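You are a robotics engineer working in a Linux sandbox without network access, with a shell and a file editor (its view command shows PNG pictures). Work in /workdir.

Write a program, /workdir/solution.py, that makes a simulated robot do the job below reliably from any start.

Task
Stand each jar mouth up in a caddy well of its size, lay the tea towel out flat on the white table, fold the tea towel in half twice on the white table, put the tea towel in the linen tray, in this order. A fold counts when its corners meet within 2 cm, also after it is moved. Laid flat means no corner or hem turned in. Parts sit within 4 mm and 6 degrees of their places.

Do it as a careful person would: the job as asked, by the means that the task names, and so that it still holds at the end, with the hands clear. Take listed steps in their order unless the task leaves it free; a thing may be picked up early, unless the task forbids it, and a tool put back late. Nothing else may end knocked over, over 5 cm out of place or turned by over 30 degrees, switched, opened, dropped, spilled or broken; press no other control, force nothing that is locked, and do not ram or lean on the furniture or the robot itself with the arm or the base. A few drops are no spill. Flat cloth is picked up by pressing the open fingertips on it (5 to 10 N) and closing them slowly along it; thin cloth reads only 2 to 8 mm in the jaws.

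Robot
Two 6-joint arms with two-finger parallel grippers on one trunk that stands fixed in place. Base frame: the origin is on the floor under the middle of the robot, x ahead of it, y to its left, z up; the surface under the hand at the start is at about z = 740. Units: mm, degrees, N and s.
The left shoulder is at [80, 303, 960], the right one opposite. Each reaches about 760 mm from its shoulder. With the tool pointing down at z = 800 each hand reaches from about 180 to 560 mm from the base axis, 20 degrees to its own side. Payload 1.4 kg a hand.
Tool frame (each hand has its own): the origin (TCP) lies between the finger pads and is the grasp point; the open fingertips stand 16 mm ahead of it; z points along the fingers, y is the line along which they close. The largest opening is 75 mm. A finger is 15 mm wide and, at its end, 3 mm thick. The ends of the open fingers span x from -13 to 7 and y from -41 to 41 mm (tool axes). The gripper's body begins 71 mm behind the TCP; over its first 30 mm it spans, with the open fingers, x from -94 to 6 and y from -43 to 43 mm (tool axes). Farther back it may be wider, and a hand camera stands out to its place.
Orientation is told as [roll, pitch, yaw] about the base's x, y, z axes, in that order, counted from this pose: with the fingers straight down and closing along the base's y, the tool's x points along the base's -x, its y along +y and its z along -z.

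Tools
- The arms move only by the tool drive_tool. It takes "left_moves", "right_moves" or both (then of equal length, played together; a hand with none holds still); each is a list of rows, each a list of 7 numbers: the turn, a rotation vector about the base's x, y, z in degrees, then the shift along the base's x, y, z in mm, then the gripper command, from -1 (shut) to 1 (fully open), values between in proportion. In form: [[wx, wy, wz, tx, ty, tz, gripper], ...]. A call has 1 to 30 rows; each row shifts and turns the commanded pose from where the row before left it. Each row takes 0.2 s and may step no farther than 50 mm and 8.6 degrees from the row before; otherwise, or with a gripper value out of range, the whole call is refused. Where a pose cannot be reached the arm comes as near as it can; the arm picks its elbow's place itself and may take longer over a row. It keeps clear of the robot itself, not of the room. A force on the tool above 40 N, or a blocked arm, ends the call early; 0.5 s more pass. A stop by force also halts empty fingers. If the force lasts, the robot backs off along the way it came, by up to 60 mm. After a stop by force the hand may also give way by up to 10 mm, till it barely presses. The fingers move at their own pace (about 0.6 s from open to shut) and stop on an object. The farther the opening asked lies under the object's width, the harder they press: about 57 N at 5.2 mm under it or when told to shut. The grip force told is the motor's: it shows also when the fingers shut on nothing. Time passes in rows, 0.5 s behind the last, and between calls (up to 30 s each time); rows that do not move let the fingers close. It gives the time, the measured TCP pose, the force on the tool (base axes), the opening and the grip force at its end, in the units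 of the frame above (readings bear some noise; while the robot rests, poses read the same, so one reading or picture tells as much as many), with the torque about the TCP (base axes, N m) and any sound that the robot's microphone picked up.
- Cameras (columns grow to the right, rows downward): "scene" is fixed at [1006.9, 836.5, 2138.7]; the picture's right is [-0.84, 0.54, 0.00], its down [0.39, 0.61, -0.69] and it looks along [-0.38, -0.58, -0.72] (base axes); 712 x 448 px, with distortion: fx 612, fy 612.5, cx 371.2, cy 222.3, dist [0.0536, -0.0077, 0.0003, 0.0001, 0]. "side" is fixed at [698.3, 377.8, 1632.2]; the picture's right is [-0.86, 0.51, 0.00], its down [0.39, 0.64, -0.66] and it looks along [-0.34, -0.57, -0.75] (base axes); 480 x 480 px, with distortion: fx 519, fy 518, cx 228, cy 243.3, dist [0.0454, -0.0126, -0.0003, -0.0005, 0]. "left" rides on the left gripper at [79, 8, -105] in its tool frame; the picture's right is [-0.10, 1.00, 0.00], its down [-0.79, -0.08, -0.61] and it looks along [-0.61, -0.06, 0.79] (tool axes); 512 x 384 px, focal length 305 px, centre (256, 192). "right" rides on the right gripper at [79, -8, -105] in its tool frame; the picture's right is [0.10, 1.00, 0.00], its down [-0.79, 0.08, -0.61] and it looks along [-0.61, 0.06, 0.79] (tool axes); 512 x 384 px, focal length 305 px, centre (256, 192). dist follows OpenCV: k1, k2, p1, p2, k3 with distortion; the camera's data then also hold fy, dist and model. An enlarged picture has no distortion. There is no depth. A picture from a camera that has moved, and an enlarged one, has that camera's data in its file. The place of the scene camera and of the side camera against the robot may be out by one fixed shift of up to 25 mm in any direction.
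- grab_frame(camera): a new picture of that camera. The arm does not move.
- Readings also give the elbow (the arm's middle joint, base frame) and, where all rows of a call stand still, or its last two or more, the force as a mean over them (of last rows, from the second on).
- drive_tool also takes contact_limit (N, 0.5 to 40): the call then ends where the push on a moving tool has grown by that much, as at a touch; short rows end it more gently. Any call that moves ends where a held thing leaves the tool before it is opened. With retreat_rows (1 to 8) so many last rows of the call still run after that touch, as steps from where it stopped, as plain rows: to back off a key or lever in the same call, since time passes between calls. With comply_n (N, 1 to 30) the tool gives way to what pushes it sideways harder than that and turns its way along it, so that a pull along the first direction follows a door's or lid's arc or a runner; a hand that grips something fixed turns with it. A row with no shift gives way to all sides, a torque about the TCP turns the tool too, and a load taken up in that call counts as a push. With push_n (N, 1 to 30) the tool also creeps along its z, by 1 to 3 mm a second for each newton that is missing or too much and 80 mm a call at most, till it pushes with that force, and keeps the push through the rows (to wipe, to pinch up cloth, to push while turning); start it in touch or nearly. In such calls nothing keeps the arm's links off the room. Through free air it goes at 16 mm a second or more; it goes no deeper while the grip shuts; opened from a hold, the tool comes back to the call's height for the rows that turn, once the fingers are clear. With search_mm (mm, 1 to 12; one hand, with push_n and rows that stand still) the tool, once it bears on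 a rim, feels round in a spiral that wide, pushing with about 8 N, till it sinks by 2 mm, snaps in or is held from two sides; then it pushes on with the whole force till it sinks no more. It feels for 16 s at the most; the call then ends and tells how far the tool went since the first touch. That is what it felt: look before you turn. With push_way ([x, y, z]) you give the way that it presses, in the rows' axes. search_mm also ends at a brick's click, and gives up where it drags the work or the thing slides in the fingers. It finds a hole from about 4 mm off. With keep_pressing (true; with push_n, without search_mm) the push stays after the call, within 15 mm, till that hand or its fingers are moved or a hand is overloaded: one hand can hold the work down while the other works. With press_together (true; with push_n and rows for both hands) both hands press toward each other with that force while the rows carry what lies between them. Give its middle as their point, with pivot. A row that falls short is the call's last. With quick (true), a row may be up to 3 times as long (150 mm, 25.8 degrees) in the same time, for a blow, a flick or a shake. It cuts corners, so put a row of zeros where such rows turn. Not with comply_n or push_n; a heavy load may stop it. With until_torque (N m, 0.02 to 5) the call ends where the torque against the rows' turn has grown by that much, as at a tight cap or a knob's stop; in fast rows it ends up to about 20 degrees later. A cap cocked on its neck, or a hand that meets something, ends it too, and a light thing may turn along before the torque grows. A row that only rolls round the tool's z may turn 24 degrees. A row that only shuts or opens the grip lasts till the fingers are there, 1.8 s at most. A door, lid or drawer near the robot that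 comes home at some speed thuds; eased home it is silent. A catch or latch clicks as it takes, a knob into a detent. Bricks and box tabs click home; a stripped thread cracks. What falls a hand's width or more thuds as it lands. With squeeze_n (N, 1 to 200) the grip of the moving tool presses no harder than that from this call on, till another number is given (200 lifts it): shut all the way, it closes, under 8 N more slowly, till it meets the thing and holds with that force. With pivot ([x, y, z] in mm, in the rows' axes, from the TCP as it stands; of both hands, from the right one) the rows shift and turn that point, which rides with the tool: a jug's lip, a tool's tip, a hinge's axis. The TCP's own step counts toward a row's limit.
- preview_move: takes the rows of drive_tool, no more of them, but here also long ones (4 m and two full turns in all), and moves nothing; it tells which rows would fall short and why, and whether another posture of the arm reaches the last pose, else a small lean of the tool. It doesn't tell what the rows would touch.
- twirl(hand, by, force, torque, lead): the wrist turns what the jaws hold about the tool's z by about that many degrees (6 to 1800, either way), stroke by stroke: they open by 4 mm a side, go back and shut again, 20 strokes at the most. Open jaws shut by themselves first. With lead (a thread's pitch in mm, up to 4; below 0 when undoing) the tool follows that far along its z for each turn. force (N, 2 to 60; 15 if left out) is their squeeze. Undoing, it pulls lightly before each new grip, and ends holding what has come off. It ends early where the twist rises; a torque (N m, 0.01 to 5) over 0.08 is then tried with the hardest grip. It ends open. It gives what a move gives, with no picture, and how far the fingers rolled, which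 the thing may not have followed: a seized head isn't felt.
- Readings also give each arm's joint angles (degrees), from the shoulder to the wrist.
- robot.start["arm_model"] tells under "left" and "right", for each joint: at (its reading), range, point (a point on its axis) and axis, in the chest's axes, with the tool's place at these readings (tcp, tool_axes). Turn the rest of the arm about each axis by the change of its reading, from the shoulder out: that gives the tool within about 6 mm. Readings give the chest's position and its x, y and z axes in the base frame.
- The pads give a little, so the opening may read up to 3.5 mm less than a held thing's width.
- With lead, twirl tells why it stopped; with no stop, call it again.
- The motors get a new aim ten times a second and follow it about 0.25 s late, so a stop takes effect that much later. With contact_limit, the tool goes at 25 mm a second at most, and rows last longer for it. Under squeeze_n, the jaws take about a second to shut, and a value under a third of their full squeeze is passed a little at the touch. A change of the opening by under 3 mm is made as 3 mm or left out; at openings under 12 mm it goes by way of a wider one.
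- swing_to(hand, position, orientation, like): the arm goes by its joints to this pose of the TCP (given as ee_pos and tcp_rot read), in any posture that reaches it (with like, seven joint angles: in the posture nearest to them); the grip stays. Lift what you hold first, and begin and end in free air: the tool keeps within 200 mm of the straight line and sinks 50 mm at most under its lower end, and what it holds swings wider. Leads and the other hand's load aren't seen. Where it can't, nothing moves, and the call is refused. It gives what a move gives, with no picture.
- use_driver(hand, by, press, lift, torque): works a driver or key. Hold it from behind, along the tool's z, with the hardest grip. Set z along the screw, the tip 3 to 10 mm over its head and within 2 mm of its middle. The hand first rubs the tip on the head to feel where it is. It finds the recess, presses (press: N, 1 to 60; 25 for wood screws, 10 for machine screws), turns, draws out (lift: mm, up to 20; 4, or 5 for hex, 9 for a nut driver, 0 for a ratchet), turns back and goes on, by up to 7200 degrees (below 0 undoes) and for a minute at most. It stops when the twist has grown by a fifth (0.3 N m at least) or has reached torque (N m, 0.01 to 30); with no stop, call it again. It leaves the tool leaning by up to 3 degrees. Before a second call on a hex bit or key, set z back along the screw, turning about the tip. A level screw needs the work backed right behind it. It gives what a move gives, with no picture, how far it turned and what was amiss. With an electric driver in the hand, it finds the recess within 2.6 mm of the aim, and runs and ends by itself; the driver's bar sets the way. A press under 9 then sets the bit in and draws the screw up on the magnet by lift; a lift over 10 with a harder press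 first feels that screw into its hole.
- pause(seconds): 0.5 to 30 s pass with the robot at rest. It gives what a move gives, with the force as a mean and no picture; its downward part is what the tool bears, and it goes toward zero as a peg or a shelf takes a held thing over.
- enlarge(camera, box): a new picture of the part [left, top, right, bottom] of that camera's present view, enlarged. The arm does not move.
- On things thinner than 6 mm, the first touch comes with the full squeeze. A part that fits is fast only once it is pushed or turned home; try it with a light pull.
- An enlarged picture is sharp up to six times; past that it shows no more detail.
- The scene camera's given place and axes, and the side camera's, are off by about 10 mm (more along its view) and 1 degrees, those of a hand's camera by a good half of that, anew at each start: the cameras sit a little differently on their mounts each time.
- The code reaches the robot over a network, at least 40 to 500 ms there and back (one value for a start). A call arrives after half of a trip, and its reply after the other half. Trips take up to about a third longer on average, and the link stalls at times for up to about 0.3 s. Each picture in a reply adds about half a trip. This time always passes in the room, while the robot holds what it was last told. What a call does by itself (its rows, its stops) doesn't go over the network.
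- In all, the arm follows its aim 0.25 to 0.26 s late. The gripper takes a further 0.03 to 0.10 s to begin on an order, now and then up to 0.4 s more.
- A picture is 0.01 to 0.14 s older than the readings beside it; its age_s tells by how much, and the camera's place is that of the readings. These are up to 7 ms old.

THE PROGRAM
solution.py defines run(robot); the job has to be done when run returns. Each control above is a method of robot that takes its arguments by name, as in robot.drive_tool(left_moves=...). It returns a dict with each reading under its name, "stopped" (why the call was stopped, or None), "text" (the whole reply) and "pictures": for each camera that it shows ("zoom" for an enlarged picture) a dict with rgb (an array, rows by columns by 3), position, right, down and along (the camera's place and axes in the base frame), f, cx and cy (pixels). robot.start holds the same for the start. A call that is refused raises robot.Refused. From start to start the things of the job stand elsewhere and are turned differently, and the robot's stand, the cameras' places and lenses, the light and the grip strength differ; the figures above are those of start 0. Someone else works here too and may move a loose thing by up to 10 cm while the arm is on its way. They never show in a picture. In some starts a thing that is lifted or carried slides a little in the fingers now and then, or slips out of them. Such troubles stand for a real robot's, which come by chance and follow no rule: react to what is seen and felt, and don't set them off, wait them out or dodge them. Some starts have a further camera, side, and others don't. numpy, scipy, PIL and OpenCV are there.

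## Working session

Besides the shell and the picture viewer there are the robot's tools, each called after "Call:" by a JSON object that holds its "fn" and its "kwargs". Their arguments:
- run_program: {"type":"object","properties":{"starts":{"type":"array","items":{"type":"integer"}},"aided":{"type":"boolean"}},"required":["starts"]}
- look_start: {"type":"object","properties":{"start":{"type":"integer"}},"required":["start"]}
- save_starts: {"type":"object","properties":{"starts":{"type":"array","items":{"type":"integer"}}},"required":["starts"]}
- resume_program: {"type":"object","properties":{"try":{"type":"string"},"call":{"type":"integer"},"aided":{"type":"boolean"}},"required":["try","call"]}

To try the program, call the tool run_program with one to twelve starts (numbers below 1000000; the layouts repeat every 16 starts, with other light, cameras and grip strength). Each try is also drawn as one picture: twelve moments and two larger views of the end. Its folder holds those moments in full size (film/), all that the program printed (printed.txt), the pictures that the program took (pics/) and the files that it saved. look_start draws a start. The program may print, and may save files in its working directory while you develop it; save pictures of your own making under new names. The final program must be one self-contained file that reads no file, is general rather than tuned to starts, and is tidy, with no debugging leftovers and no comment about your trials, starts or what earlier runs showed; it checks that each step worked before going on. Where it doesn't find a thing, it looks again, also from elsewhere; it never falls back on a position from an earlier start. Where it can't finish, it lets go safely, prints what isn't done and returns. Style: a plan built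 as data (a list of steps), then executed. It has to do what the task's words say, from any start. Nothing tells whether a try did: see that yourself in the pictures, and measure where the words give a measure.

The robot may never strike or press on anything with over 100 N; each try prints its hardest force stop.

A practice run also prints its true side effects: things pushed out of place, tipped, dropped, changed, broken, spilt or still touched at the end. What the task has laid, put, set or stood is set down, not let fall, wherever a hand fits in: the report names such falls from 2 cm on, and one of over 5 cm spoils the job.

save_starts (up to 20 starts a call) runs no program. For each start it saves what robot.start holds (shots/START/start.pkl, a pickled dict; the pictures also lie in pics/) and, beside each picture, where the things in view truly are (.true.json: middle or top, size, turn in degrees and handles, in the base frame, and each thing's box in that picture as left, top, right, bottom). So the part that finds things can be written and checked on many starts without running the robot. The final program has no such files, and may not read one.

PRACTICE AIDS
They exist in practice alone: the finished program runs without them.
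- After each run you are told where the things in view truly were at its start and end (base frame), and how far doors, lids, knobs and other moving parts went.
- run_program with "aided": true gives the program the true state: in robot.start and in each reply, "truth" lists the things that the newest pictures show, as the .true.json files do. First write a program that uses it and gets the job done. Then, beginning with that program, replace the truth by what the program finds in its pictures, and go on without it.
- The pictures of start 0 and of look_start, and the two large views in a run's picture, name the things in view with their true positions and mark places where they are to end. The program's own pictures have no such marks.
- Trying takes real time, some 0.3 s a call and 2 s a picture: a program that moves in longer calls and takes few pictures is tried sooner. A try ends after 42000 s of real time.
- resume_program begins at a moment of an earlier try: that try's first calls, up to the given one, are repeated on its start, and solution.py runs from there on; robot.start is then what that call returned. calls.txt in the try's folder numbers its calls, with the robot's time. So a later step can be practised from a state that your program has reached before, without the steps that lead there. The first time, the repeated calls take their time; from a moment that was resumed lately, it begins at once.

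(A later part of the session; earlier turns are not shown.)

```bash
cd /workdir; dev/r.sh
```

```text
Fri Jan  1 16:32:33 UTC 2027
runs/047_start1/
[0 0s] c1.3 gap74 r [ 441 -127]>[ 565 -136] l [462 145]>[565 164]
[9 703s] pinched [[0 2 6] [-2 1 3]] [[642 151 7] [285 176 1] [266 -133 1] [620 -162 2]] [357 354 314 308 470 475] 0.91 763.0 [2.7 12.5 2.7 13.8]
[14 719s] fold1 [[392 170 1] [385 168 2] [385 -138 3] [395 -146 1]] [7 12 316 306 308 314] 0.5 757.0 [41.7 0.0 41.7 0.0]
[14 719s] slide c2.7 gap56 l [553 133]>[334 -9] r [ 415 -105]>[ 596 -123]
[21 740s] slid [[316 -159 1] [318 -167 2] [623 -149 5] [629 -143 2]] [8 9 314 306 308 312] 0.5 755.0 [13.7 0.0 13.7 0.1]
[21 740s] c3.1 gap31 l [345 3]>[571 16] r [ 353 -147]>[ 579 -134]
[30 767s] closed [[-3 -1 9] [ 2 5 13]] [[320 -146 1] [358 -158 18] [620 -145 5] [627 -140 2]] [42 9 307 263 300 270] 0.46 773.0 [5.1 39.6 2.3 24.3]
[34 772s] top [[425 -57 1] [466 -150 96] [620 -145 5] [627 -140 2]] [139 9 218 178 214 186] 0.32 858.0 [5.1 39.4 2.3 24.5]
[38 780s] laid [[-1 -0 -2] [-1 2 -2]] [[479 -80 15] [580 -146 19] [621 -143 4] [627 -140 1]] [121 7 161 43 156 50] 0.24 782.0 [5.1 38.4 2.3 23.7]
[40 782s] open [[480 -85 14] [558 -143 8] [621 -143 4] [627 -140 1]] [97 7 158 63 153 69] 0.24 771.0 [56.6 0.1 55.8 0.0]
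[41 785s] released [[480 -85 14] [559 -143 9] [622 -143 4] [627 -140 1]] [98 6 158 63 154 68] 0.24 771.0 [56.6 0.2 55.8 0.0]
[41 785s] way/side [[-90 48] [-14 -14] [49 -18] [54 -15]]
[48 797s] lag 136.0
[48 797s] c0.6 gap999 r [ 512 -100]>[ 563 -123]
[54 816s] closed [[-6 4 9]] [[503 -107 26] [552 -147 9] [619 -152 3] [622 -150 1]] [66 4 129 66 126 70] 0.24 777.0 [56.6 0.1 2.0 23.2]
[57 820s] top [[531 -119 66] [618 -159 12] [619 -152 2] [622 -150 1]] [109 4 116 12 113 15] 0.25 816.0 [56.6 0.1 2.0 22.5]
[60 823s] laid [[-0 -0 -1]] [[558 -135 31] [618 -159 12] [619 -152 2] [622 -150 1]] [66 4 72 12 69 15] 0.26 786.0 [56.6 0.1 2.0 22.5]
[62 825s] open [[575 -149 37] [618 -159 12] [619 -152 2] [622 -150 1]] [50 4 59 12 55 15] 0.26 777.0 [56.6 0.1 54.2 0.1]
[63 828s] released [[600 -160 21] [618 -160 12] [619 -152 2] [622 -150 1]] [20 4 31 12 27 15] 0.26 762.0 [56.6 0.1 54.2 0.1]
[63 828s] way/side [[-12 -10] [5 -3] [2 5] [5 8]]
[65 828s] END maxrss 282
```

View /workdir/view/a.png

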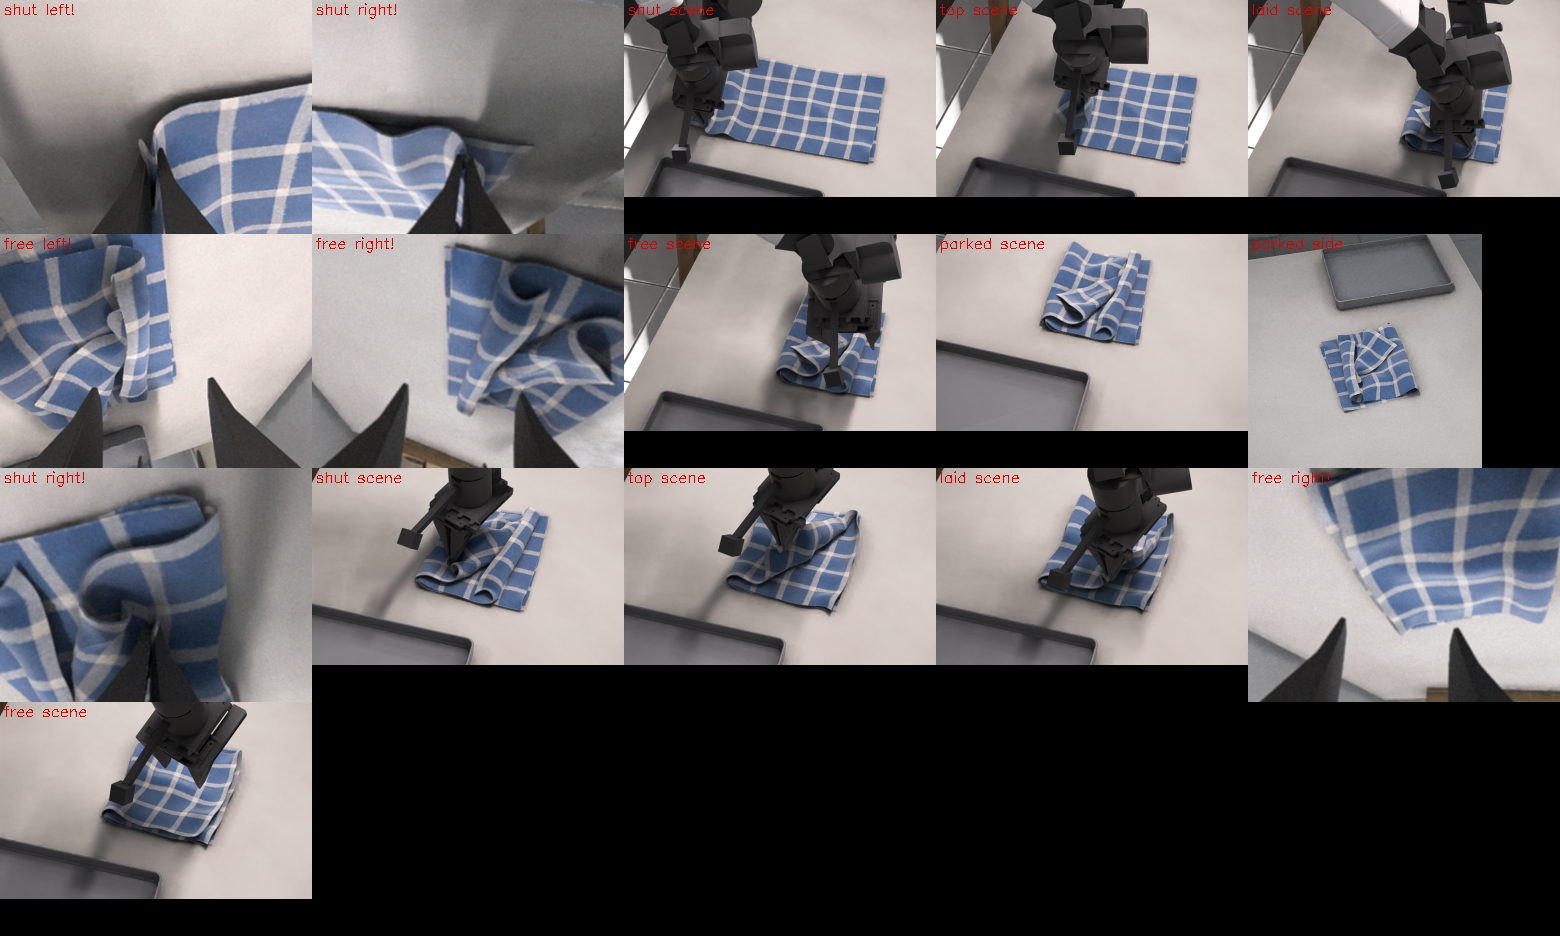

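```bash
cd /workdir
cat src/20_rig.py; sed -n 1,195p src/10_arm.py | grep -n "def \|^class \|^[A-Z_]* *=" 
```

```text
# ------------------------------------------------------------------------------------------ motion

ROW_SHIFT, ROW_TURN, ROWS_PER_CALL = 48.0, 8.3 * DEG, 30


def row_lengths(arm, joints):
    """The length of each step of a joint path, in rows at full speed."""
    position, tool = arm.forward(joints)
    turn = norm(to_rotvec(tool[1:] @ np.swapaxes(tool[:-1], 1, 2)))
    swing = abs(np.diff(joints, axis=0)).max(axis=1) / 1.3
    return np.maximum(norm(np.diff(position, axis=0)) / ROW_SHIFT, np.maximum(turn, swing) / ROW_TURN)


def resample(values, stations, wanted):
    return np.stack([np.interp(wanted, stations, column) for column in np.transpose(values)], axis=1)


class Rig:
    """Moves the two arms along joint paths, making up for the friction of their soft joints."""

    def __init__(self, robot):
        self.robot = robot
        self.arms = [Arm(name, robot.start) for name in ("left", "right")]

    def other(self, arm):
        return self.arms[arm is self.arms[0]]

    def call(self, control, **arguments):
        try:
            reply = getattr(self.robot, control)(**arguments)
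        except self.robot.Refused as refusal:
            raise Trouble(f"{control} was refused: {refusal}") from refusal
        if "left_ee_pos" in reply:
            for arm in self.arms:
                arm.take(reply)
        return reply

    def send(self, aims, openings=None):
        """Commands, for each arm, a series of joint aims (as read), one row each, and perhaps of openings.

        Returns why the arms did not get through it, if they did not.
        """
        series = {}
        for arm, joints in aims.items():
            jaws = np.full(len(joints), arm.opening) if openings is None else openings
            series[arm] = np.column_stack([[arm.aim, *np.clip(joints, JOINT_LOW, JOINT_HIGH)], [jaws[0], *jaws]])
        while True:
            lengths = np.max([row_lengths(arm, s[:, :6]) for arm, s in series.items()], axis=0)
            if lengths.max() <= 1:
                break
            steps = np.hstack([0] + [i + np.arange(1, n + 1) / n for i, n in enumerate(lengths // 1 + 1)])
            series = {arm: resample(s, np.arange(len(s)), steps) for arm, s in series.items()}
        for first in range(0, len(lengths), ROWS_PER_CALL):
            parts = {arm: s[first:first + ROWS_PER_CALL + 1] for arm, s in series.items()}
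            reply = self.call("drive_tool", **{arm.name + "_moves": self.rows(arm, part) for arm, part in parts.items()})
            for arm, part in parts.items():
                arm.aim, arm.opening = part[-1, :6], part[-1, 6]
            fault = reply["stopped"] or next((key for key in reply if "out of reach" in key), None)
            if fault:
                for arm in self.arms:
                    self.resync(arm)
                if "left the tool" in fault:
                    raise Slip("something slipped from the fingers")
                return fault
        return None

    @staticmethod
    def rows(arm, series):
        position, tool = arm.forward(series[:, :6])
        turns = to_rotvec(tool[1:] @ np.swapaxes(tool[:-1], 1, 2)) / DEG
        grips = np.clip(2 * series[1:, 6] / FULL_OPENING - 1, -1, 1)
        return np.column_stack([turns, np.diff(position, axis=0), grips]).tolist()

    def follow(self, paths, speed=1.0, press=0.0, rest=1, sliding=False):
        """Runs equally long joint paths together; `press` is a downward force at their end."""
        paths = {arm: np.vstack([arm.joints, path]) for arm, path in paths.items()}
        lengths = np.max([row_lengths(arm, path) for arm, path in paths.items()], axis=0)
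        stations = np.concatenate([[0], np.cumsum(lengths + 1e-6)])
        pace = np.concatenate([[0.6], np.ones(int(stations[-1] / (0.92 * speed))), [0.55, 0.2]])
        wanted = stations[-1] * np.cumsum(pace) / pace.sum()
        aims, steady = {}, {}
        for arm, path in paths.items():
            joints = resample(path, stations, wanted)
            senses = self.senses(path[0], joints, arm.sense)
            aim = arm.to_read(joints, senses) + senses * arm.dead_band(joints)
            torque = arm.jacobian(joints[-1], arm.forward(joints[-1])[0])[2] * -press / 1000
            aims[arm] = np.vstack([aim + sliding * torque / STIFFNESS] + [aim[-1] + torque / STIFFNESS] * rest)
            arm.sense = senses[-1]
            steady[arm] = (joints[-1] - joints[max(len(joints) - 6, 0)]) * arm.sense > 3 * DEG
        fault = self.send(aims)
        if fault and any(norm(arm.tip - arm.tip_at(path[-1])) > 35 for arm, path in paths.items()):
            raise Trouble(f"a move fell short: {fault}")
        if not (press or fault):
            for arm, moved in steady.items():
                ratio = (arm.aim - arm.read) * arm.sense / arm.dead_band(arm.read)
                arm.friction[moved] *= np.clip(ratio[moved], 0.6, 1.6) ** 0.2

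    @staticmethod
    def senses(start, joints, sense):
        """The direction in which each joint is travelling at each point of a path."""
        farthest, senses = start, []
        for q in joints:
            sense = np.where(abs(q - farthest) > 0.08 * DEG, np.sign(q - farthest), sense)
            farthest = np.where((q - farthest) * sense > 0, q, farthest)
            senses.append(sense)
        return np.array(senses)

    def settle(self, goals, within=1.0, point=FINGERTIP, tries=4):
        """Nudges sticking joints till a point on each tool is that near to where it should be."""
        for _ in range(tries):
            aims = {}
            for arm, goal in goals.items():
                (position, tool), (wanted, axes) = arm.pose, arm.forward(goal)
                error = goal - arm.joints
                near = norm(position + tool @ point - wanted - axes @ point) < within
                if near and abs(error).max() < within * 0.8 * DEG:
                    continue
                moving = abs(error) > 0.07 * DEG
                sense = np.where(moving, np.sign(error), arm.sense)
                reversal = (sense - arm.sense) * (0.85 * arm.dead_band(goal) + GEAR_PLAY)
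                aims[arm] = [arm.aim + moving * error + reversal] * 2
                arm.sense = sense
            if not aims:
                return
            self.send(aims)

    def set_jaws(self, openings):
        for arm, opening in openings.items():
            arm.opening = opening
        self.send({arm: [arm.aim] * 2 for arm in openings})

    def resync(self, arm):
        """Makes the command known again after a call that has shifted it by itself."""
        position, tool = arm.forward(arm.read)
        angles = Rotation.from_matrix(tool @ attitude(0, 0).T).as_euler("xyz", degrees=True)
        arm.aim, arm.sense = arm.read.copy(), np.zeros(6)
        self.call("swing_to", hand=arm.name, position=position.tolist(), orientation=angles.tolist(),
                  like=arm.angles)

    def wait(self, seconds):
        self.call("pause", seconds=seconds)


4:FOREARM_BEND = 13.76 * DEG
5:WRIST_TO_TCP = np.array([44.0, 0.0, 166.4])
6:JOINT_LOW = np.array([-146, -86, 24, -87, -87, -117]) * DEG
7:JOINT_HIGH = np.array([146, 116, 172, 87, 87, 117]) * DEG
8:JOINT_RESERVE = np.array([6, 5, 7, 3, 5, 3]) * DEG
9:LEAST_WRIST_OUT = 80.0
10:STIFFNESS = np.array([80.0, 80.0, 80.0, 10.0, 10.0, 10.0])  # N m per radian of lag
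11:FRICTION_LAG = np.array([0.35, 0.75, 0.5, 0.8, 0.8, 0.85]) * DEG
12:FRICTION_PER_LOAD = np.array([0, 0.05, 0.08, 0, 0, 0]) * DEG
13:GEAR_PLAY = np.array([0.19, 0.04, 0.05, 0.08, 0.06, 0.05]) * DEG
14:SAG_PER_LOAD = np.array([0, 0.05, 0.05, 0.45, 0.45, 0]) * DEG
15:FULL_OPENING = 75.0
16:FINGERTIP = np.array([0.0, 0.0, 16.0])
17:CAMERA_MOUNT = {
23:FINGER_BALLS = np.array([
26:HAND_BALLS = np.array([
30:LIMB_RADII = np.array([46, 46, 46, 46, 46, 46, 46, 66, 52, 50, 46])
31:FINGER_COUNT = 2 * len(FINGER_BALLS)
32:HAND_COUNT = FINGER_COUNT + len(HAND_BALLS)
39:class Arm:
46:    def __init__(self, name, reading):
58:    def take(self, reading):
68:    def joints(self):
72:    def pose(self):
76:    def tip(self):
79:    def tip_at(self, q):
83:    def to_true(self, read, sense):
86:    def to_read(self, joints, sense):
89:    def dead_band(self, joints):
93:    def chain(self, q):
99:        def link(length, pitch):
112:    def forward(self, q):
115:    def inverse(self, position, tool):
132:    def reach_tip(self, tip, tool):
136:    def shift_tip(self, q, shift):
143:    def slack(self, q):
151:    def jacobian(self, q, point):
156:    def gravity_load(self, q):
168:    def camera_in_tool(self):
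172:    def camera(self, q):
177:    def balls(self, q, opening):
191:    def own_gap(self, centres, radii):
```

```bash
cd /workdir; cat > /tmp/e.py <<'F'
import sys; sys.path.insert(0,'/workdir/dev'); from ed import *
sub('72_towel_haul.py',("lean, cant + kind.cant))","lean, cant + kind.cant * np.cos(flip)))"),(" & (flip * kind.cant == 0)",""),("(0.3 + 6 * abs(kind.cant)) * lean ** 2","0.3 * lean ** 2"),("angles[:, 3] += kind.cant\n","angles[:, 3] += kind.cant * np.cos(angles[:, 0])\n"))
s=open('/workdir/dev/kit3.py').read()
s=s.replace("OVER=Pinch(56,28,12,2.5,15,force=7)","OVER=Pinch(66,33,12,2.5,15,force=7,cant=6*DEG,bulk=3)")
s=s.replace("s=38,insets=(25,14),short=8,rise=85,comb=8","s=48,insets=(25,16),short=8,rise=80,comb=50")
s=s.replace("dict.fromkeys(arms,h.kind.opening)); tell(st,'open')","dict.fromkeys(arms,24.)); tell(st,'open')").replace("h.pinch(); tell","h.press(arms,h.kind.force); say('pressed',cants(st)); h.gather(arms); tell")
s=s.replace("comb*u+4*UP","comb*u+1*UP")
open('/workdir/dev/kit3.py','w').write(s)
F
python3 /tmp/e.py
cat > dev/x_r.py <<'F'
def experiment(robot):
    st=restore(robot,'/workdir/runs/026_start1/t325.pk'); L,R=st.arms
    f=FIRST_FOLD_PINCH; f.opening,f.drop=42,13
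    fold1(st); slide_to(st,true_halved(st))
    h=best_haul(st,overs(st,true_halved(st),OVER,open_side(st))); say(show_haul(h))
    over_run(st,h); st.park(); film(st,surroundings(corners(st),130),['scene','side'],'parked')
F
A=5 dev/smoke.sh 12
```

```text
3077 lines
[0 0s r5 c6] c1.3 gap74 r [ 441 -126]>[ 565 -155] l [461 145]>[565 143]
[14 46s r8 c8] slide c2.7 gap56 l [557 134]>[332  -9] r [ 417 -106]>[ 598 -122]
[21 71s r11 c12] c6.1 gap47 l [337 100]>[542 118] r [350 -48]>[555 -30]
[29 93s r11 c12] pressed [('l', np.float64(3.3), array([303.7,  98. , -14.3]), array([ 0.,  0., -0.]), 66.0, 0.1), ('r', np.float64(-1.4), array([316.3, -52.1, -24.1]), array([-0., -0., -0.]), 66.0, 0
[48 131s r11 c12] END maxrss 293
3072 lines
```

Call:
{"fn": "resume_program", "kwargs": {"try": "026_start1", "call": 325, "aided": true}}

```text
start 1: the program ran to its end; ended at 787 s after 48 calls; force stops 0; side effects: none; picture: runs/048_start1/film.png
truly, at the start (base frame, mm): jar caddy middle [563.0, 397.0, 757.0], turned -108.0 degrees; small washed jar middle [315.0, 358.0, 773.0], turned 122.0 degrees; small washed jar middle [332.0, 94.0, 773.0], turned -70.0 degrees; large washed jar middle [498.0, 188.0, 787.0], turned 0.0 degrees; large washed jar middle [415.0, 139.0, 787.0], turned -31.0 degrees; tea towel middle [500.0, -30.0, 761.0], its own corners [[495.0, -18.0, 745.0], [471.0, -165.0, 755.0], [515.0, -67.0, 799.0], [549.0, 115.0, 741.0]], 24% lying open; white table top [542.0, -35.0, 740.0], turned 90.0 degrees; tray top [442.0, -355.0, 744.0], turned -90.0 degrees; linen tray middle [442.0, -355.0, 752.0], turned -90.0 degrees
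truly, at the end (base frame, mm): jar caddy middle [559.0, 400.0, 757.0], turned -108.0 degrees; small washed jar middle [512.0, 415.0, 783.0], turned 52.0 degrees; small washed jar middle [453.0, 433.0, 783.0], turned -5.0 degrees; large washed jar middle [581.0, 392.0, 797.0], turned 5.0 degrees; large washed jar middle [655.0, 369.0, 797.0], turned -1.0 degrees; tea towel middle [547.0, -69.0, 745.0], its own corners [[627.0, -136.0, 760.0], [631.0, -157.0, 759.0], [610.0, -167.0, 742.0], [616.0, -163.0, 741.0]], 26% lying open; white table top [542.0, -35.0, 740.0], turned 90.0 degrees; tray top [442.0, -355.0, 744.0], turned -90.0 degrees; linen tray middle [442.0, -355.0, 752.0], turned -90.0 degrees
```

```bash
cd /workdir; dev/r.sh
```

```text
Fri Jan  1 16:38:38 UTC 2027
runs/048_start1/
[0 0s] c1.3 gap74 r [ 441 -127]>[ 565 -136] l [462 145]>[565 164]
[9 698s] pinched [[-0 -2 7] [-3 2 4]] [[641 152 7] [284 175 1] [266 -135 1] [621 -162 2]] [357 355 314 309 471 475] 0.91 763.0 [2.7 12.2 2.7 16.7]
[14 714s] fold1 [[390 169 1] [384 168 2] [387 -139 3] [397 -146 1]] [6 12 315 307 308 314] 0.5 756.0 [41.7 0.0 41.7 0.0]
[14 714s] slide c2.7 gap55 l [552 132]>[337 -8] r [ 416 -102]>[ 593 -123]
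[21 735s] slid [[315 -158 1] [316 -164 2] [622 -150 2] [628 -146 2]] [6 7 314 307 308 313] 0.5 752.0 [13.7 0.0 13.7 0.1]
[21 735s] c3.0 gap28 l [356 5]>[562 14] r [ 362 -143]>[ 568 -134]
[27 753s] pressed [l np.float644.9 [321.9 4.6 1.1] [ 0 1 14] 65.9 0.1 r np.float64-4.5 [ 327.5 -145.3 4.2] [-0 -5 25] 65.5 0.0]
[30 758s] closed [[-7 -0 10] [ 4 12 14]] [[367 -145 17] [366 -142 17] [615 -153 2] [621 -149 1]] [3 8 254 248 247 255] 0.43 781.0 [3.9 60.2 3.1 60.0]
[34 763s] top [[465 -147 89] [464 -143 90] [618 -153 2] [624 -149 1]] [4 8 181 176 175 183] 0.31 856.0 [3.9 60.0 3.1 59.9]
[38 769s] laid [[ 1 -2 1] [-1 2 -3]] [[569 -145 21] [569 -141 20] [614 -157 3] [620 -153 2]] [4 7 54 50 49 54] 0.23 782.0 [3.9 60.4 3.1 59.7]
[40 771s] open [[558 -140 34] [557 -133 31] [614 -156 2] [620 -153 2]] [7 6 70 67 65 71] 0.23 783.0 [23.8 0.1 24.2 0.0]
[41 775s] released [[631 -125 20] [635 -146 19] [615 -156 2] [621 -152 1]] [21 7 34 28 39 24] 0.26 767.0 [23.8 0.1 24.2 0.0]
[41 775s] way/side [[7 20] [10 -2] [-11 -11] [-5 -7]]
[48 787s] END maxrss 282
```

View /workdir/view/a.png

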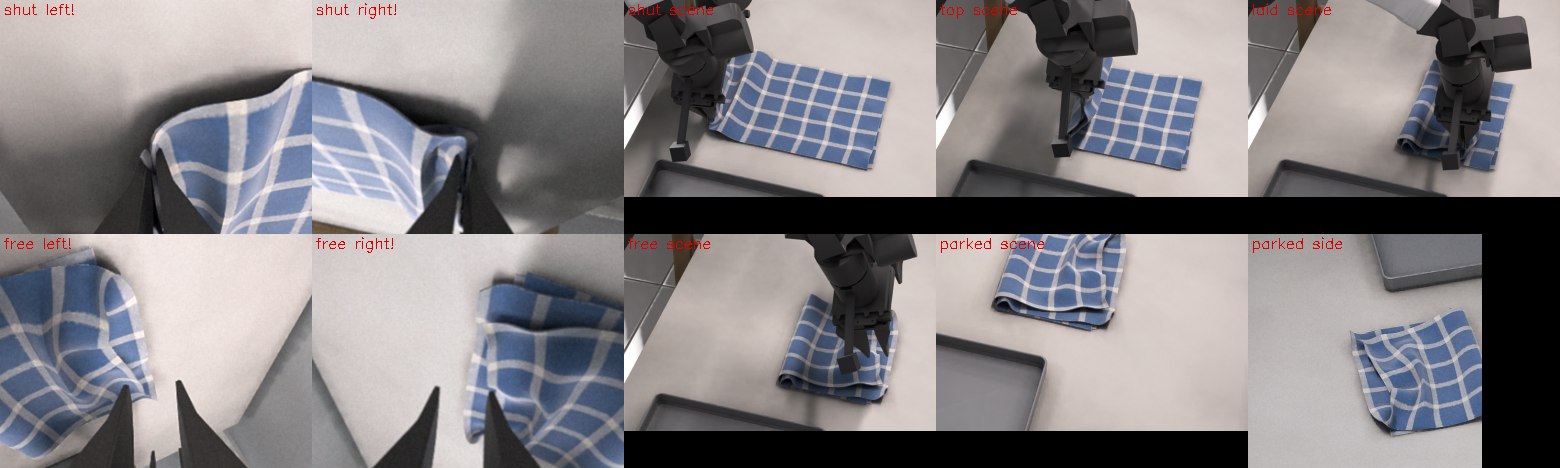

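```bash
cd /workdir
cat > dev/kit3.py <<'F'
OVER1=Pinch(60,30,12,2.5,12,force=4,cant=4*DEG); OVER2=Pinch(66,33,12,2.5,15,force=4.5,cant=6*DEG,bulk=3)
def overs(st,tw,kind,opn,s=48,insets=(22,16),short=10,comb=30,up=12):
    sides=side_lengths(tw.corners); out=[]
    for side in np.argsort(sides)[:2]:
        a,b,c,d=np.roll(tw.corners,-side,axis=0); along=unit(b-a); u=left_of(along); i,j=insets[::1 if along@opn>0 else -1]
        starts=np.array([a+i*along,b-j*along])+s*u; ends=np.array([d+i*along,c-j*along])-(s+short)*u
        for arms in itertools.permutations(st.arms):
            pulls=[Pull(arm,arc_track(p,q,.36*norm(q-p),kind.drop)+np.outer(np.arange(9)>TOP,11*sg*along),np.full(9,bearing(-u)),comb*u+up*UP) for arm,p,q,sg in zip(arms,starts,ends,(-1,1))]
            out.append((working_cost(st.room,arms,[p.track[[0,-1]] for p in pulls]).sum()+np.exp(5*along@unit(arms[0].base-arms[1].base)),pulls,kind,True))
    return out
def local(c,way): return ((c-c.mean(0))@np.array([way,left_of(way),UP]).T).round().astype(int).tolist()
def over_run(st,h,label=''):
    rig=st.rig; arms=list(h.paths); mid=lambda k:np.mean([p.track[k] for p in h.pulls],0); both=[a.name+'!' for a in arms]; way=unit(at_height(h.pulls[0].sweep,0.)); box=surroundings([mid(0),at_height(mid(-1),TABLE_Z)],150,70)
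    go(st,h); h.press(arms,h.kind.force); say('pressed',[(round(float(a.pose[1][2,1]/DEG),1),(a.tip-a.tip_at(h.paths[a][SUBSTEPS])).round(1)) for a in arms]); h.gather(arms); tell(st,'closed',[(p.arm.tip-p.track[0]).round() for p in h.pulls]); film(st,box,['scene'],label+' shut')
    last=-2*SUBSTEPS-1; top=(TOP+1)*SUBSTEPS; h.advance(2*SUBSTEPS,top,.4); h.stretch(top,top+SUBSTEPS); tell(st,'top',round(h.span(SUBSTEPS)),round(norm(arms[0].tip-arms[1].tip)))
    h.advance(top+SUBSTEPS,last,.4); rig.settle({a:p[last] for a,p in h.paths.items()},within=3,tries=2); tell(st,'laid',[(a.tip-a.tip_at(p[last])).round() for a,p in h.paths.items()]); film(st,box,['scene'],'laid')
    rig.set_jaws(dict.fromkeys(arms,24.)); tell(st,'open')
    rig.follow({a:p[-2*SUBSTEPS:] for a,p in h.paths.items()},speed=.3); c=tell(st,'released'); say('way/side',local(c,way)); film(st,box,both+['scene'],'free')
def slide_to(st,tw):
    h=best_haul(st,slides(st,tw)); say('slide',show_haul(h)); h.approach=lambda t:go(st,h); h.run(None); tell(st,'slid')
def open_side(st):
    c=corners(st); return unit(c.mean(0)-true_halved(st).corners.mean(0))
F
cat > dev/x_r.py <<'F'
def experiment(robot):
    st=restore(robot,'/workdir/runs/026_start1/t325.pk'); L,R=st.arms
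    h=best_haul(st,overs(st,quad(corners(st)),OVER1,UP,s=42,insets=(16,16),short=8)); say(show_haul(h)); over_run(st,h,'F1')
    slide_to(st,true_halved(st))
    h=best_haul(st,overs(st,true_halved(st),OVER2,open_side(st))); say(show_haul(h))
    over_run(st,h,'F2')
F
A=5 dev/smoke.sh 12
```

```text
3070 lines
[0 0s r3 c3] c2.0 gap39 l [310 156]>[609 149] r [ 288 -114]>[ 590 -153]
[6 19s r3 c3] pressed [(2.5, array([-1.5,  0.7, -7.3])), (-3.1, array([-0.8, -0.2, -7.8]))]
[19 51s r6 c6] slide c2.7 gap56 l [557 134]>[332  -9] r [ 417 -106]>[ 598 -122]
[26 76s r9 c10] c4.4 gap21 l [337 103]>[539 132] r [350 -48]>[554 -41]
[34 95s r9 c10] pressed [(4.6, array([ -1.3,   0.4, -10.1])), (-3.1, array([ -0.6,  -0.7, -16.4]))]
[47 123s r9 c10] END maxrss 263
3065 lines
```

Call:
{"fn": "resume_program", "kwargs": {"try": "026_start1", "call": 325, "aided": true}}

```text
start 1: the program ran to its end; ended at 800 s after 54 calls; force stops 0; side effects: none; picture: runs/049_start1/film.png
truly, at the start (base frame, mm): jar caddy middle [563.0, 397.0, 757.0], turned -108.0 degrees; small washed jar middle [315.0, 358.0, 773.0], turned 122.0 degrees; small washed jar middle [332.0, 94.0, 773.0], turned -70.0 degrees; large washed jar middle [498.0, 188.0, 787.0], turned 0.0 degrees; large washed jar middle [415.0, 139.0, 787.0], turned -31.0 degrees; tea towel middle [500.0, -30.0, 761.0], its own corners [[495.0, -18.0, 745.0], [471.0, -165.0, 755.0], [515.0, -67.0, 799.0], [549.0, 115.0, 741.0]], 24% lying open; white table top [542.0, -35.0, 740.0], turned 90.0 degrees; tray top [442.0, -355.0, 744.0], turned -90.0 degrees; linen tray middle [442.0, -355.0, 752.0], turned -90.0 degrees
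truly, at the end (base frame, mm): jar caddy middle [559.0, 400.0, 757.0], turned -108.0 degrees; small washed jar middle [512.0, 415.0, 783.0], turned 52.0 degrees; small washed jar middle [453.0, 433.0, 783.0], turned -5.0 degrees; large washed jar middle [581.0, 392.0, 797.0], turned 5.0 degrees; large washed jar middle [655.0, 369.0, 797.0], turned -1.0 degrees; tea towel middle [526.0, 68.0, 748.0], its own corners [[633.0, -40.0, 748.0], [597.0, -53.0, 746.0], [421.0, 115.0, 748.0], [395.0, 87.0, 741.0]], 34% lying open; white table top [542.0, -35.0, 740.0], turned 90.0 degrees; tray top [442.0, -355.0, 744.0], turned -90.0 degrees; linen tray middle [442.0, -355.0, 752.0], turned -90.0 degrees; pipe lamp leaflet middle [537.0, -250.0, 543.0], turned -90.0 degrees
```

```bash
cd /workdir; dev/r.sh
```

```text
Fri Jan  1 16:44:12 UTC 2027
runs/049_start1/
[0 0s] c2.0 gap74 l [311 157]>[612 148] r [ 289 -114]>[ 590 -155]
[4 682s] pressed [3.8 [-2 1.3 -2.5] -4.4 [ 0.7 0.4 -0.2]]
[9 693s] closed [[-14 4 10] [-7 1 11]] [[641 163 8] [292 171 16] [283 -114 29] [631 -151 2]] [349 351 314 285 453 468] 0.91 769.0 [9.0 50.5 2.3 7.4]
[12 702s] top 272 286 [[641 163 8] [526 152 113] [509 -138 125] [631 -151 2]] [156 173 314 289 348 339] 0.5 865.0 [9.0 50.6 2.3 7.9]
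[14 707s] laid [[-1 -3 0] [1 0 1]] [[642 163 6] [606 130 30] [593 -149 34] [630 -152 1]] [54 48 315 278 316 284] 0.48 776.0 [2.7 13.1 2.3 8.3]
[16 709s] open [[642 162 6] [657 126 6] [595 -155 41] [631 -152 1]] [39 53 314 289 321 279] 0.5 782.0 [23.8 0.1 24.2 0.0]
[17 713s] released [[642 162 6] [657 126 6] [627 -161 18] [631 -152 1]] [39 19 314 289 323 279] 0.51 759.0 [23.8 0.1 24.2 0.0]
[17 713s] way/side [[-11 168 -2] [7 134 -2] [0 -155 10] [3 -146 -7]]
[20 713s] slide c3.8 gap39 l [481 108]>[580 112] r [ 606 -108]>[347 -5]
[26 734s] slid [[637 -26 9] [605 -44 6] [331 -53 2] [336 -51 1]] [36 5 301 274 306 269] 0.49 760.0 [13.7 0.1 14.4 0.1]
[26 734s] c3.4 gap26 l [372 118]>[552 140] r [380 -33]>[562 -33]
[37 769s] pressed [5.3 [-0.9 1.6 0.1] -7.1 [0.5 0.3 5.8]]
[42 780s] closed [[-7 9 7] [-16 9 12]] [[638 -26 8] [605 -43 6] [339 -26 7] [348 -29 1]] [37 11 290 266 299 257] 0.47 771.0 [2.7 29.6 0.0 0.1]
[45 787s] top 152 177 [[638 -27 8] [604 -44 6] [385 87 10] [370 59 1]] [37 33 281 255 277 255] 0.37 833.0 [2.7 29.6 0.0 0.2]
[48 792s] laid [[-1 1 -2] [ 0 -2 1]] [[637 -28 6] [600 -43 6] [421 121 11] [395 92 1]] [39 40 269 242 262 244] 0.34 780.0 [2.7 29.3 0.0 0.0]
[50 794s] open [[637 -28 6] [600 -43 6] [420 121 10] [395 92 1]] [39 39 269 243 263 244] 0.34 785.0 [23.8 0.0 24.2 0.1]
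[51 799s] released [[636 -29 8] [600 -43 6] [422 123 8] [396 95 1]] [38 38 269 243 262 245] 0.34 778.0 [23.8 0.1 24.2 0.1]
[51 799s] way/side [[118 -73 2] [82 -84 0] [-86 92 2] [-114 65 -5]]
[54 799s] END maxrss 255
```

View /workdir/view/a.png

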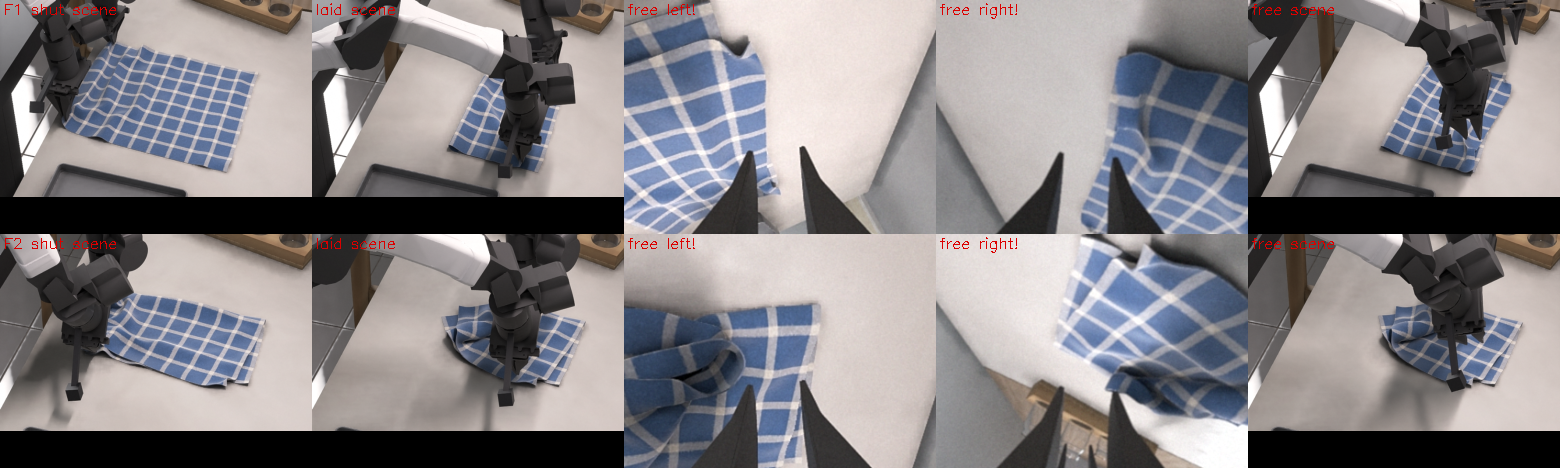

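```bash
cd /workdir
cat dev/rows.py; cat dev/t41.py; grep -n "squeeze" src/*.py; ls runs/049_start1; head -c 1500 runs/049_start1/calls.txt
```

```text
# rows.py RUN start:row,row ... : rows of hauls.png
import sys,cv2,numpy as np
run=sys.argv[1]; ims=[]
for a in sys.argv[2:]:
    s,rows=a.split(':'); im=cv2.imread(f'/workdir/runs/{run}_start{s}/hauls.png')
    for r in map(int,rows.split(',')):
        x=im[216*r:216*r+216].copy(); cv2.putText(x,f's{s} r{r}',(4,20),0,.6,(0,0,200),2); ims.append(x)
cv2.imwrite('/workdir/view/a.png',np.vstack(ims))
"""tips call by call"""
import sys; from lg import *
import sol; from sol import *
sys.modules['__main__'].__dict__.update({k:v for k,v in sol.__dict__.items() if isinstance(v,type)})
import lg
run,a,b=sys.argv[1],int(sys.argv[2]),int(sys.argv[3])
L=lg.load(run,False)
class Rb: start=L[0][2]
st=pickle.load(open('/workdir/runs/026_start1/t325.pk','rb')) if len(sys.argv)<5 else pickle.load(open(sys.argv[4],'rb'))
st=st[0]
for i,(n,k,r) in enumerate(L):
    if 'left_ee_pos' not in r: continue
    for m in st.arms:
        old=m.read; m.take(r); m.sense=np.where(abs(m.read-old)>0.002,np.sign(m.read-old),m.sense)
    if a<=i<=b:
        t=[t for t in r.get('truth',[]) if t['name']=='tea towel']
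        print(i,*[f"{(m.tip-[0,0,740]).round(1)} c{m.pose[1][2,1]/DEG:.1f} {m.force.round().astype(int)} {m.width} {m.grip_force}|" for m in st.arms],np.array(t[0]['own_corners'])[:,:2].astype(int).ravel() if t else '',r['stopped'] or '')
calls.txt
film
film.png
film1.png
log.pk
out.txt
pics
printed.txt
solution.py
1 2.3 s drive_tool
2 2.5 s grab_frame
3 6.3 s drive_tool
4 10.5 s drive_tool
5 10.6 s grab_frame
6 14.0 s drive_tool
7 14.1 s grab_frame
8 14.3 s enlarge
9 20.4 s drive_tool
10 20.5 s grab_frame
11 20.7 s enlarge
12 24.7 s drive_tool
13 24.9 s grab_frame
14 25.1 s enlarge
15 29.8 s drive_tool
16 29.9 s grab_frame
17 33.4 s drive_tool
18 33.5 s grab_frame
19 37.2 s drive_tool
20 42.9 s drive_tool
21 43.0 s grab_frame
22 43.2 s enlarge
23 48.9 s drive_tool
24 49.0 s grab_frame
25 49.2 s enlarge
26 53.4 s drive_tool
27 53.6 s grab_frame
28 53.8 s enlarge
29 59.6 s drive_tool
30 59.8 s grab_frame
31 60.0 s enlarge
32 65.2 s drive_tool
33 65.4 s grab_frame
34 69.0 s drive_tool
35 69.2 s grab_frame
36 72.9 s drive_tool
37 73.0 s enlarge
38 73.4 s enlarge
39 73.8 s grab_frame
40 74.1 s enlarge
41 74.4 s grab_frame
42 74.6 s grab_frame
43 79.3 s drive_tool
44 79.5 s grab_frame
45 83.1 s drive_tool
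46 83.2 s grab_frame
47 86.4 s drive_tool
48 86.5 s grab_frame
49 89.5 s drive_tool
50 89.7 s grab_frame
51 100.9 s drive_tool
52 104.0 s drive_tool
53 104.1 s grab_frame
54 105.9 s drive_tool
55 106.9 s drive_tool
56 108.9 s drive_tool
57 110.0 s drive_tool
58 110.1 s grab_frame
59 111.3 s drive_tool
60 112.5 s drive_tool
61 112.7 s grab_frame
62 115.3 s drive_tool
63 116.4 s drive_tool
64 122.4 s drive_tool
65 122.8 s grab_frame
66 123.0 s grab_frame
67 124.6 s drive_tool
68 125.7 s drive_tool
69 126.7 s drive_tool
70 128.8 s drive_tool
71 130.8 s drive_tool
72 131.9 s drive_tool
73 133.9
```

```bash
cd /workdir/dev; cat > t43.py <<'F'
import sys; from lg import *
import lg, numpy as np
run,a,b=sys.argv[1],int(sys.argv[2]),int(sys.argv[3])
for i,(n,k,r) in enumerate(lg.load(run,False)):
    if a<=i<=b and 'left_width' in r:
        g=[np.round(np.array(k[m])[:,6],2).tolist() for m in ('left_moves','right_moves') if m in k][:1]
        print(i,n,str(g)[:60],r['time'],r['left_width'],r['left_grip_force'],r['right_width'],r['right_grip_force'],r['stopped'] or '')
F
python3 t43.py 049_start1 3 17; echo; python3 t43.py 048_start1 26 40; python3 t41.py 049_start1 3 16 | cut -c1-200
```

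```text
3 drive_tool [[0.6, 0.6, 0.6, 0.6, 0.6, 0.6, 0.6, 0.6, 0.6]] 679.6 60.1 0.0 60.5 0.1 
4 drive_tool [[0.6, 0.6, 0.6, 0.6, 0.6, 0.6, 0.6, 0.6, 0.6]] 682.1 59.7 0.1 60.5 0.1 
5 drive_tool [[0.6, 0.33, 0.07, -0.2, -0.47]] 684.3 20.3 0.0 20.3 0.0 stopped in row 5 (right hand): the held thing left the tool; the commanded pose is now the measured one
6 swing_to [] 685.1 20.3 0.0 20.3 0.0 
7 swing_to [] 685.9 20.3 0.1 20.3 0.0 
8 drive_tool [[-1.0, -1.0]] 691.8 9.0 50.6 2.3 8.4 
9 drive_tool [[-1.0, -1.0, -1.0, -1.0, -1.0]] 693.4 9.0 50.5 2.3 7.4 
11 drive_tool [[-1.0, -1.0, -1.0, -1.0, -1.0, -1.0, -1.0, -1.0, -1.0, -1.0 698.3 9.0 50.2 2.3 8.3 
12 drive_tool [[-1.0, -1.0, -1.0, -1.0, -1.0, -1.0, -1.0, -1.0, -1.0, -1.0 701.8 9.0 50.6 2.3 7.9 
13 drive_tool [[-1.0, -1.0, -1.0, -1.0, -1.0, -1.0, -1.0, -1.0, -1.0, -1.0 705.8 2.7 12.7 2.3 7.9 
14 drive_tool [[-1.0, -1.0]] 706.9 2.7 13.1 2.3 8.3 
16 drive_tool [[-0.36, -0.36]] 708.8 23.8 0.1 24.2 0.0 
17 drive_tool [[-0.36, -0.36, -0.36, -0.36, -0.36, -0.36, -0.36, -0.36, -0 713.1 23.8 0.1 24.2 0.0 

26 drive_tool [[0.76, 0.76, 0.76, 0.76, 0.76]] 750.3 66.3 0.2 65.5 0.1 
27 drive_tool [[0.76, 0.76, 0.76, 0.76, 0.76, 0.76, 0.76, 0.76]] 752.6 65.9 0.1 65.5 0.0 
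28 drive_tool [[0.76, 0.45, 0.15, -0.16, -0.47]] 754.2 18.7 0.1 18.3 1.3 
29 drive_tool [[-1.0, -1.0]] 756.2 3.9 60.4 3.1 60.2 
30 drive_tool [[-1.0, -1.0, -1.0, -1.0, -1.0, -1.0]] 758.1 3.9 60.2 3.1 60.0 
34 drive_tool [[-1.0, -1.0, -1.0, -1.0, -1.0, -1.0, -1.0, -1.0, -1.0, -1.0 762.8 3.9 60.0 3.1 59.9 
36 drive_tool [[-1.0, -1.0, -1.0, -1.0, -1.0, -1.0, -1.0, -1.0, -1.0, -1.0 767.2 3.9 59.5 3.1 60.0 
37 drive_tool [[-1.0, -1.0]] 768.3 3.9 59.8 3.1 60.0 
38 drive_tool [[-1.0, -1.0]] 769.3 3.9 60.4 3.1 59.7 
40 drive_tool [[-0.36, -0.36]] 771.2 23.8 0.1 24.2 0.0 
3 [279.8 160.9  19.5] c3.7 [-1  0  1] 60.1 0.0| [ 258.8 -112.    20. ] c-3.6 [0 1 2] 60.5 0.1| [ 662  138  270  170  242 -133  635 -175] 
4 [279.1 160.8  -2.5] c3.8 [-2  0 10] 59.7 0.1| [ 260.2 -111.5   -0.2] c-4.5 [-1  0  9] 60.5 0.1| [ 662  138  270  169  243 -133  635 -175] 
5 [295.  160.9  -0.2] c1.7 [-1  0  7] 20.3 0.0| [ 282.  -111.8    1.6] c-4.0 [-1 -1  5] 20.3 0.0| [ 640  152  284  163  280 -120  627 -162] stopped in row 5 (right hand): the held thing left the tool;
6 [294.8 160.6   0. ] c1.7 [-2 -1  4] 20.3 0.0| [ 282.  -111.7    1.7] c-4.0 [ 0 -1  2] 20.3 0.0| [ 640  152  284  163  280 -120  627 -162] 
7 [294.7 160.6   0. ] c1.7 [0 0 4] 20.3 0.1| [ 282.  -111.7    1.7] c-4.0 [-1 -1  2] 20.3 0.0| [ 640  152  284  163  280 -120  627 -162] 
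8 [296.  160.8   0.2] c2.0 [-1 -2  2] 9.0 50.6| [ 283.5 -113.     2.1] c-4.2 [-1  1  3] 2.3 8.4| [ 640  152  292  164  280 -120  627 -162] 
9 [296.1 160.6   9.7] c1.8 [-1  0 -2] 9.0 50.5| [ 283.  -113.9   11. ] c-4.0 [ 0  0 -2] 2.3 7.4| [ 640  152  291  164  279 -121  627 -162] 
11 [459.6 146.6 114.4] c3.9 [-4  1 -1] 9.0 50.2| [ 437.8 -128.7  113.3] c-3.4 [-4 -1  0] 2.3 8.3| [ 640  152  454  145  433 -136  627 -162] 
12 [531.1 146.3 103.2] c3.8 [-6  0 -1] 9.0 50.6| [ 509.3 -139.3  105. ] c-3.9 [-5  0  0] 2.3 7.9| [ 640  152  525  142  505 -147  627 -162] 
13 [611.6 137.7  12.9] c18.9 [-5  1  1] 2.7 12.7| [ 590.5 -145.    14.4] c-4.4 [-5 -1  1] 2.3 7.9| [ 641  152  605  119  587 -156  627 -162] 
14 [611.3 137.5  12.4] c18.8 [-5  2  0] 2.7 13.1| [ 592.2 -147.5   12.7] c-4.1 [-5  0  0] 2.3 8.3| [ 641  152  605  119  589 -159  625 -163] 
16 [615.3 136.8  13.8] c19.3 [-5  0  1] 23.8 0.1| [ 592.6 -146.7   13.4] c-4.3 [0 0 0] 24.2 0.0| [ 641  151  656  115  590 -165  626 -163] 
```

```bash
cd /workdir
cat > dev/kit3.py <<'F'
OVER2=Pinch(64,32,12,2.5,15,force=6,cant=7*DEG,bulk=3)
def overs(st,tw,kind,opn,s=48,insets=(24,16),short=13,comb=30,up=12):
    sides=side_lengths(tw.corners); out=[]
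    for side in np.argsort(sides)[:2]:
        a,b,c,d=np.roll(tw.corners,-side,axis=0); along=unit(b-a); u=left_of(along); o=int(along@opn>0); i,j=insets[::1 if o else -1]
        starts=np.array([a+i*along,b-j*along])+s*u; ends=np.array([d+i*along,c-j*along])-(s+short)*u
        for arms in itertools.permutations(st.arms):
            pulls=[Pull(arm,arc_track(p,q,.36*norm(q-p),kind.drop)+np.outer(np.arange(9)>TOP,8*sg*along),np.full(9,bearing(-u)),comb*u+up*UP) for arm,p,q,sg in zip(arms,starts,ends,(-1,1))]
            pulls[o].goal=ends[o]
            out.append((working_cost(st.room,arms,[p.track[[0,-1]] for p in pulls]).sum()+np.exp(5*along@unit(arms[0].base-arms[1].base)),pulls[::-1 if o else 1],kind,True))
    return out
def local(c,way): return ((c-c.mean(0))@np.array([way,left_of(way),UP]).T).round().astype(int).tolist()
def over_run(st,h,label=''):
    rig=st.rig; arms=list(h.paths); O,C=arms; mid=lambda k:np.mean([p.track[k] for p in h.pulls],0); both=[a.name+'!' for a in arms]; way=unit(at_height(h.pulls[0].sweep,0.)); box=surroundings([mid(0),at_height(mid(-1),TABLE_Z)],150,70)
    c=corners(st); far=np.argsort(c@way)[2:]; far0=c[far].mean(0)
    go(st,h); h.press(arms,h.kind.force); miss=at_height(O.tip-O.tip_at(h.paths[O][SUBSTEPS]),0.); say('pressed',[(round(float(a.pose[1][2,1]/DEG),1),(a.tip-a.tip_at(h.paths[a][SUBSTEPS])).round(1)) for a in arms]); h.gather(arms); tell(st,'closed',[(p.arm.tip-p.track[0]).round() for p in h.pulls]); film(st,box,both,label+' shut')
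    last=-2*SUBSTEPS-1; top=(TOP+1)*SUBSTEPS; h.advance(2*SUBSTEPS,top,.4); h.stretch(top,top+SUBSTEPS); tell(st,'top',round(h.span(SUBSTEPS)),round(norm(O.tip-C.tip)))
    look=top+2*SUBSTEPS; h.advance(top+SUBSTEPS,look,.4); moved=corners(st)[far].mean(0)-far0; film(st,box,both[:1],'look')
    shift=at_height(h.pulls[0].goal+moved+miss-2*way*(miss@way)-O.tip_at(h.paths[O][last]),0.); say('moved',moved.round(),'shift',shift.round())
    for a in arms: h.paths[a][look:]=h.shifted(a,slice(look,None),shift)
    h.advance(look,last,.3); rig.settle({O:h.paths[O][last]},within=2.5,tries=2); tell(st,'laid',[(a.tip-a.tip_at(p[last])).round() for a,p in h.paths.items()]); film(st,box,both[:1],'laid')
    rig.set_jaws(dict.fromkeys(arms,24.)); tell(st,'open'); film(st,box,both[:1],'open')
    rig.follow({a:p[-2*SUBSTEPS:] for a,p in h.paths.items()},speed=.3); c=tell(st,'released'); say('way/side',local(c,way)); film(st,box,both+['scene','side'],'free')
def slide_to(st,tw):
    h=best_haul(st,slides(st,tw)); say('slide',show_haul(h)); h.approach=lambda t:go(st,h); h.run(None); tell(st,'slid')
def open_side(st):
    c=corners(st); return unit(c.mean(0)-true_halved(st).corners.mean(0))
F
cat > dev/x_r.py <<'F'
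def experiment(robot):
    st=restore(robot,'/workdir/runs/026_start1/t325.pk'); L,R=st.arms
    f=FIRST_FOLD_PINCH; f.opening,f.drop=42,13
    fold1(st); slide_to(st,true_halved(st))
    h=best_haul(st,overs(st,true_halved(st),OVER2,open_side(st))); say(show_haul(h))
    over_run(st,h,'F2')
F
A=5 dev/smoke.sh 12
```

```text
3075 lines
[0 0s r5 c6] c1.3 gap74 r [ 441 -126]>[ 565 -155] l [461 145]>[565 143]
[14 46s r7 c8] slide c2.7 gap56 l [557 134]>[332  -9] r [ 417 -106]>[ 598 -122]
[21 71s r10 c11] c2.4 gap42 r [350 -48]>[551 -38] l [337 101]>[536 126]
[31 105s r11 c11] pressed [(-4.2, array([ -2.8,  -2.1, -15.3])), (3.2, array([ -1. ,   0.9, -19.3]))]
[40 123s r11 c11] moved [0. 0. 0.] shift [2. 6. 0.]
[49 136s r11 c11] END maxrss 293
3070 lines
```

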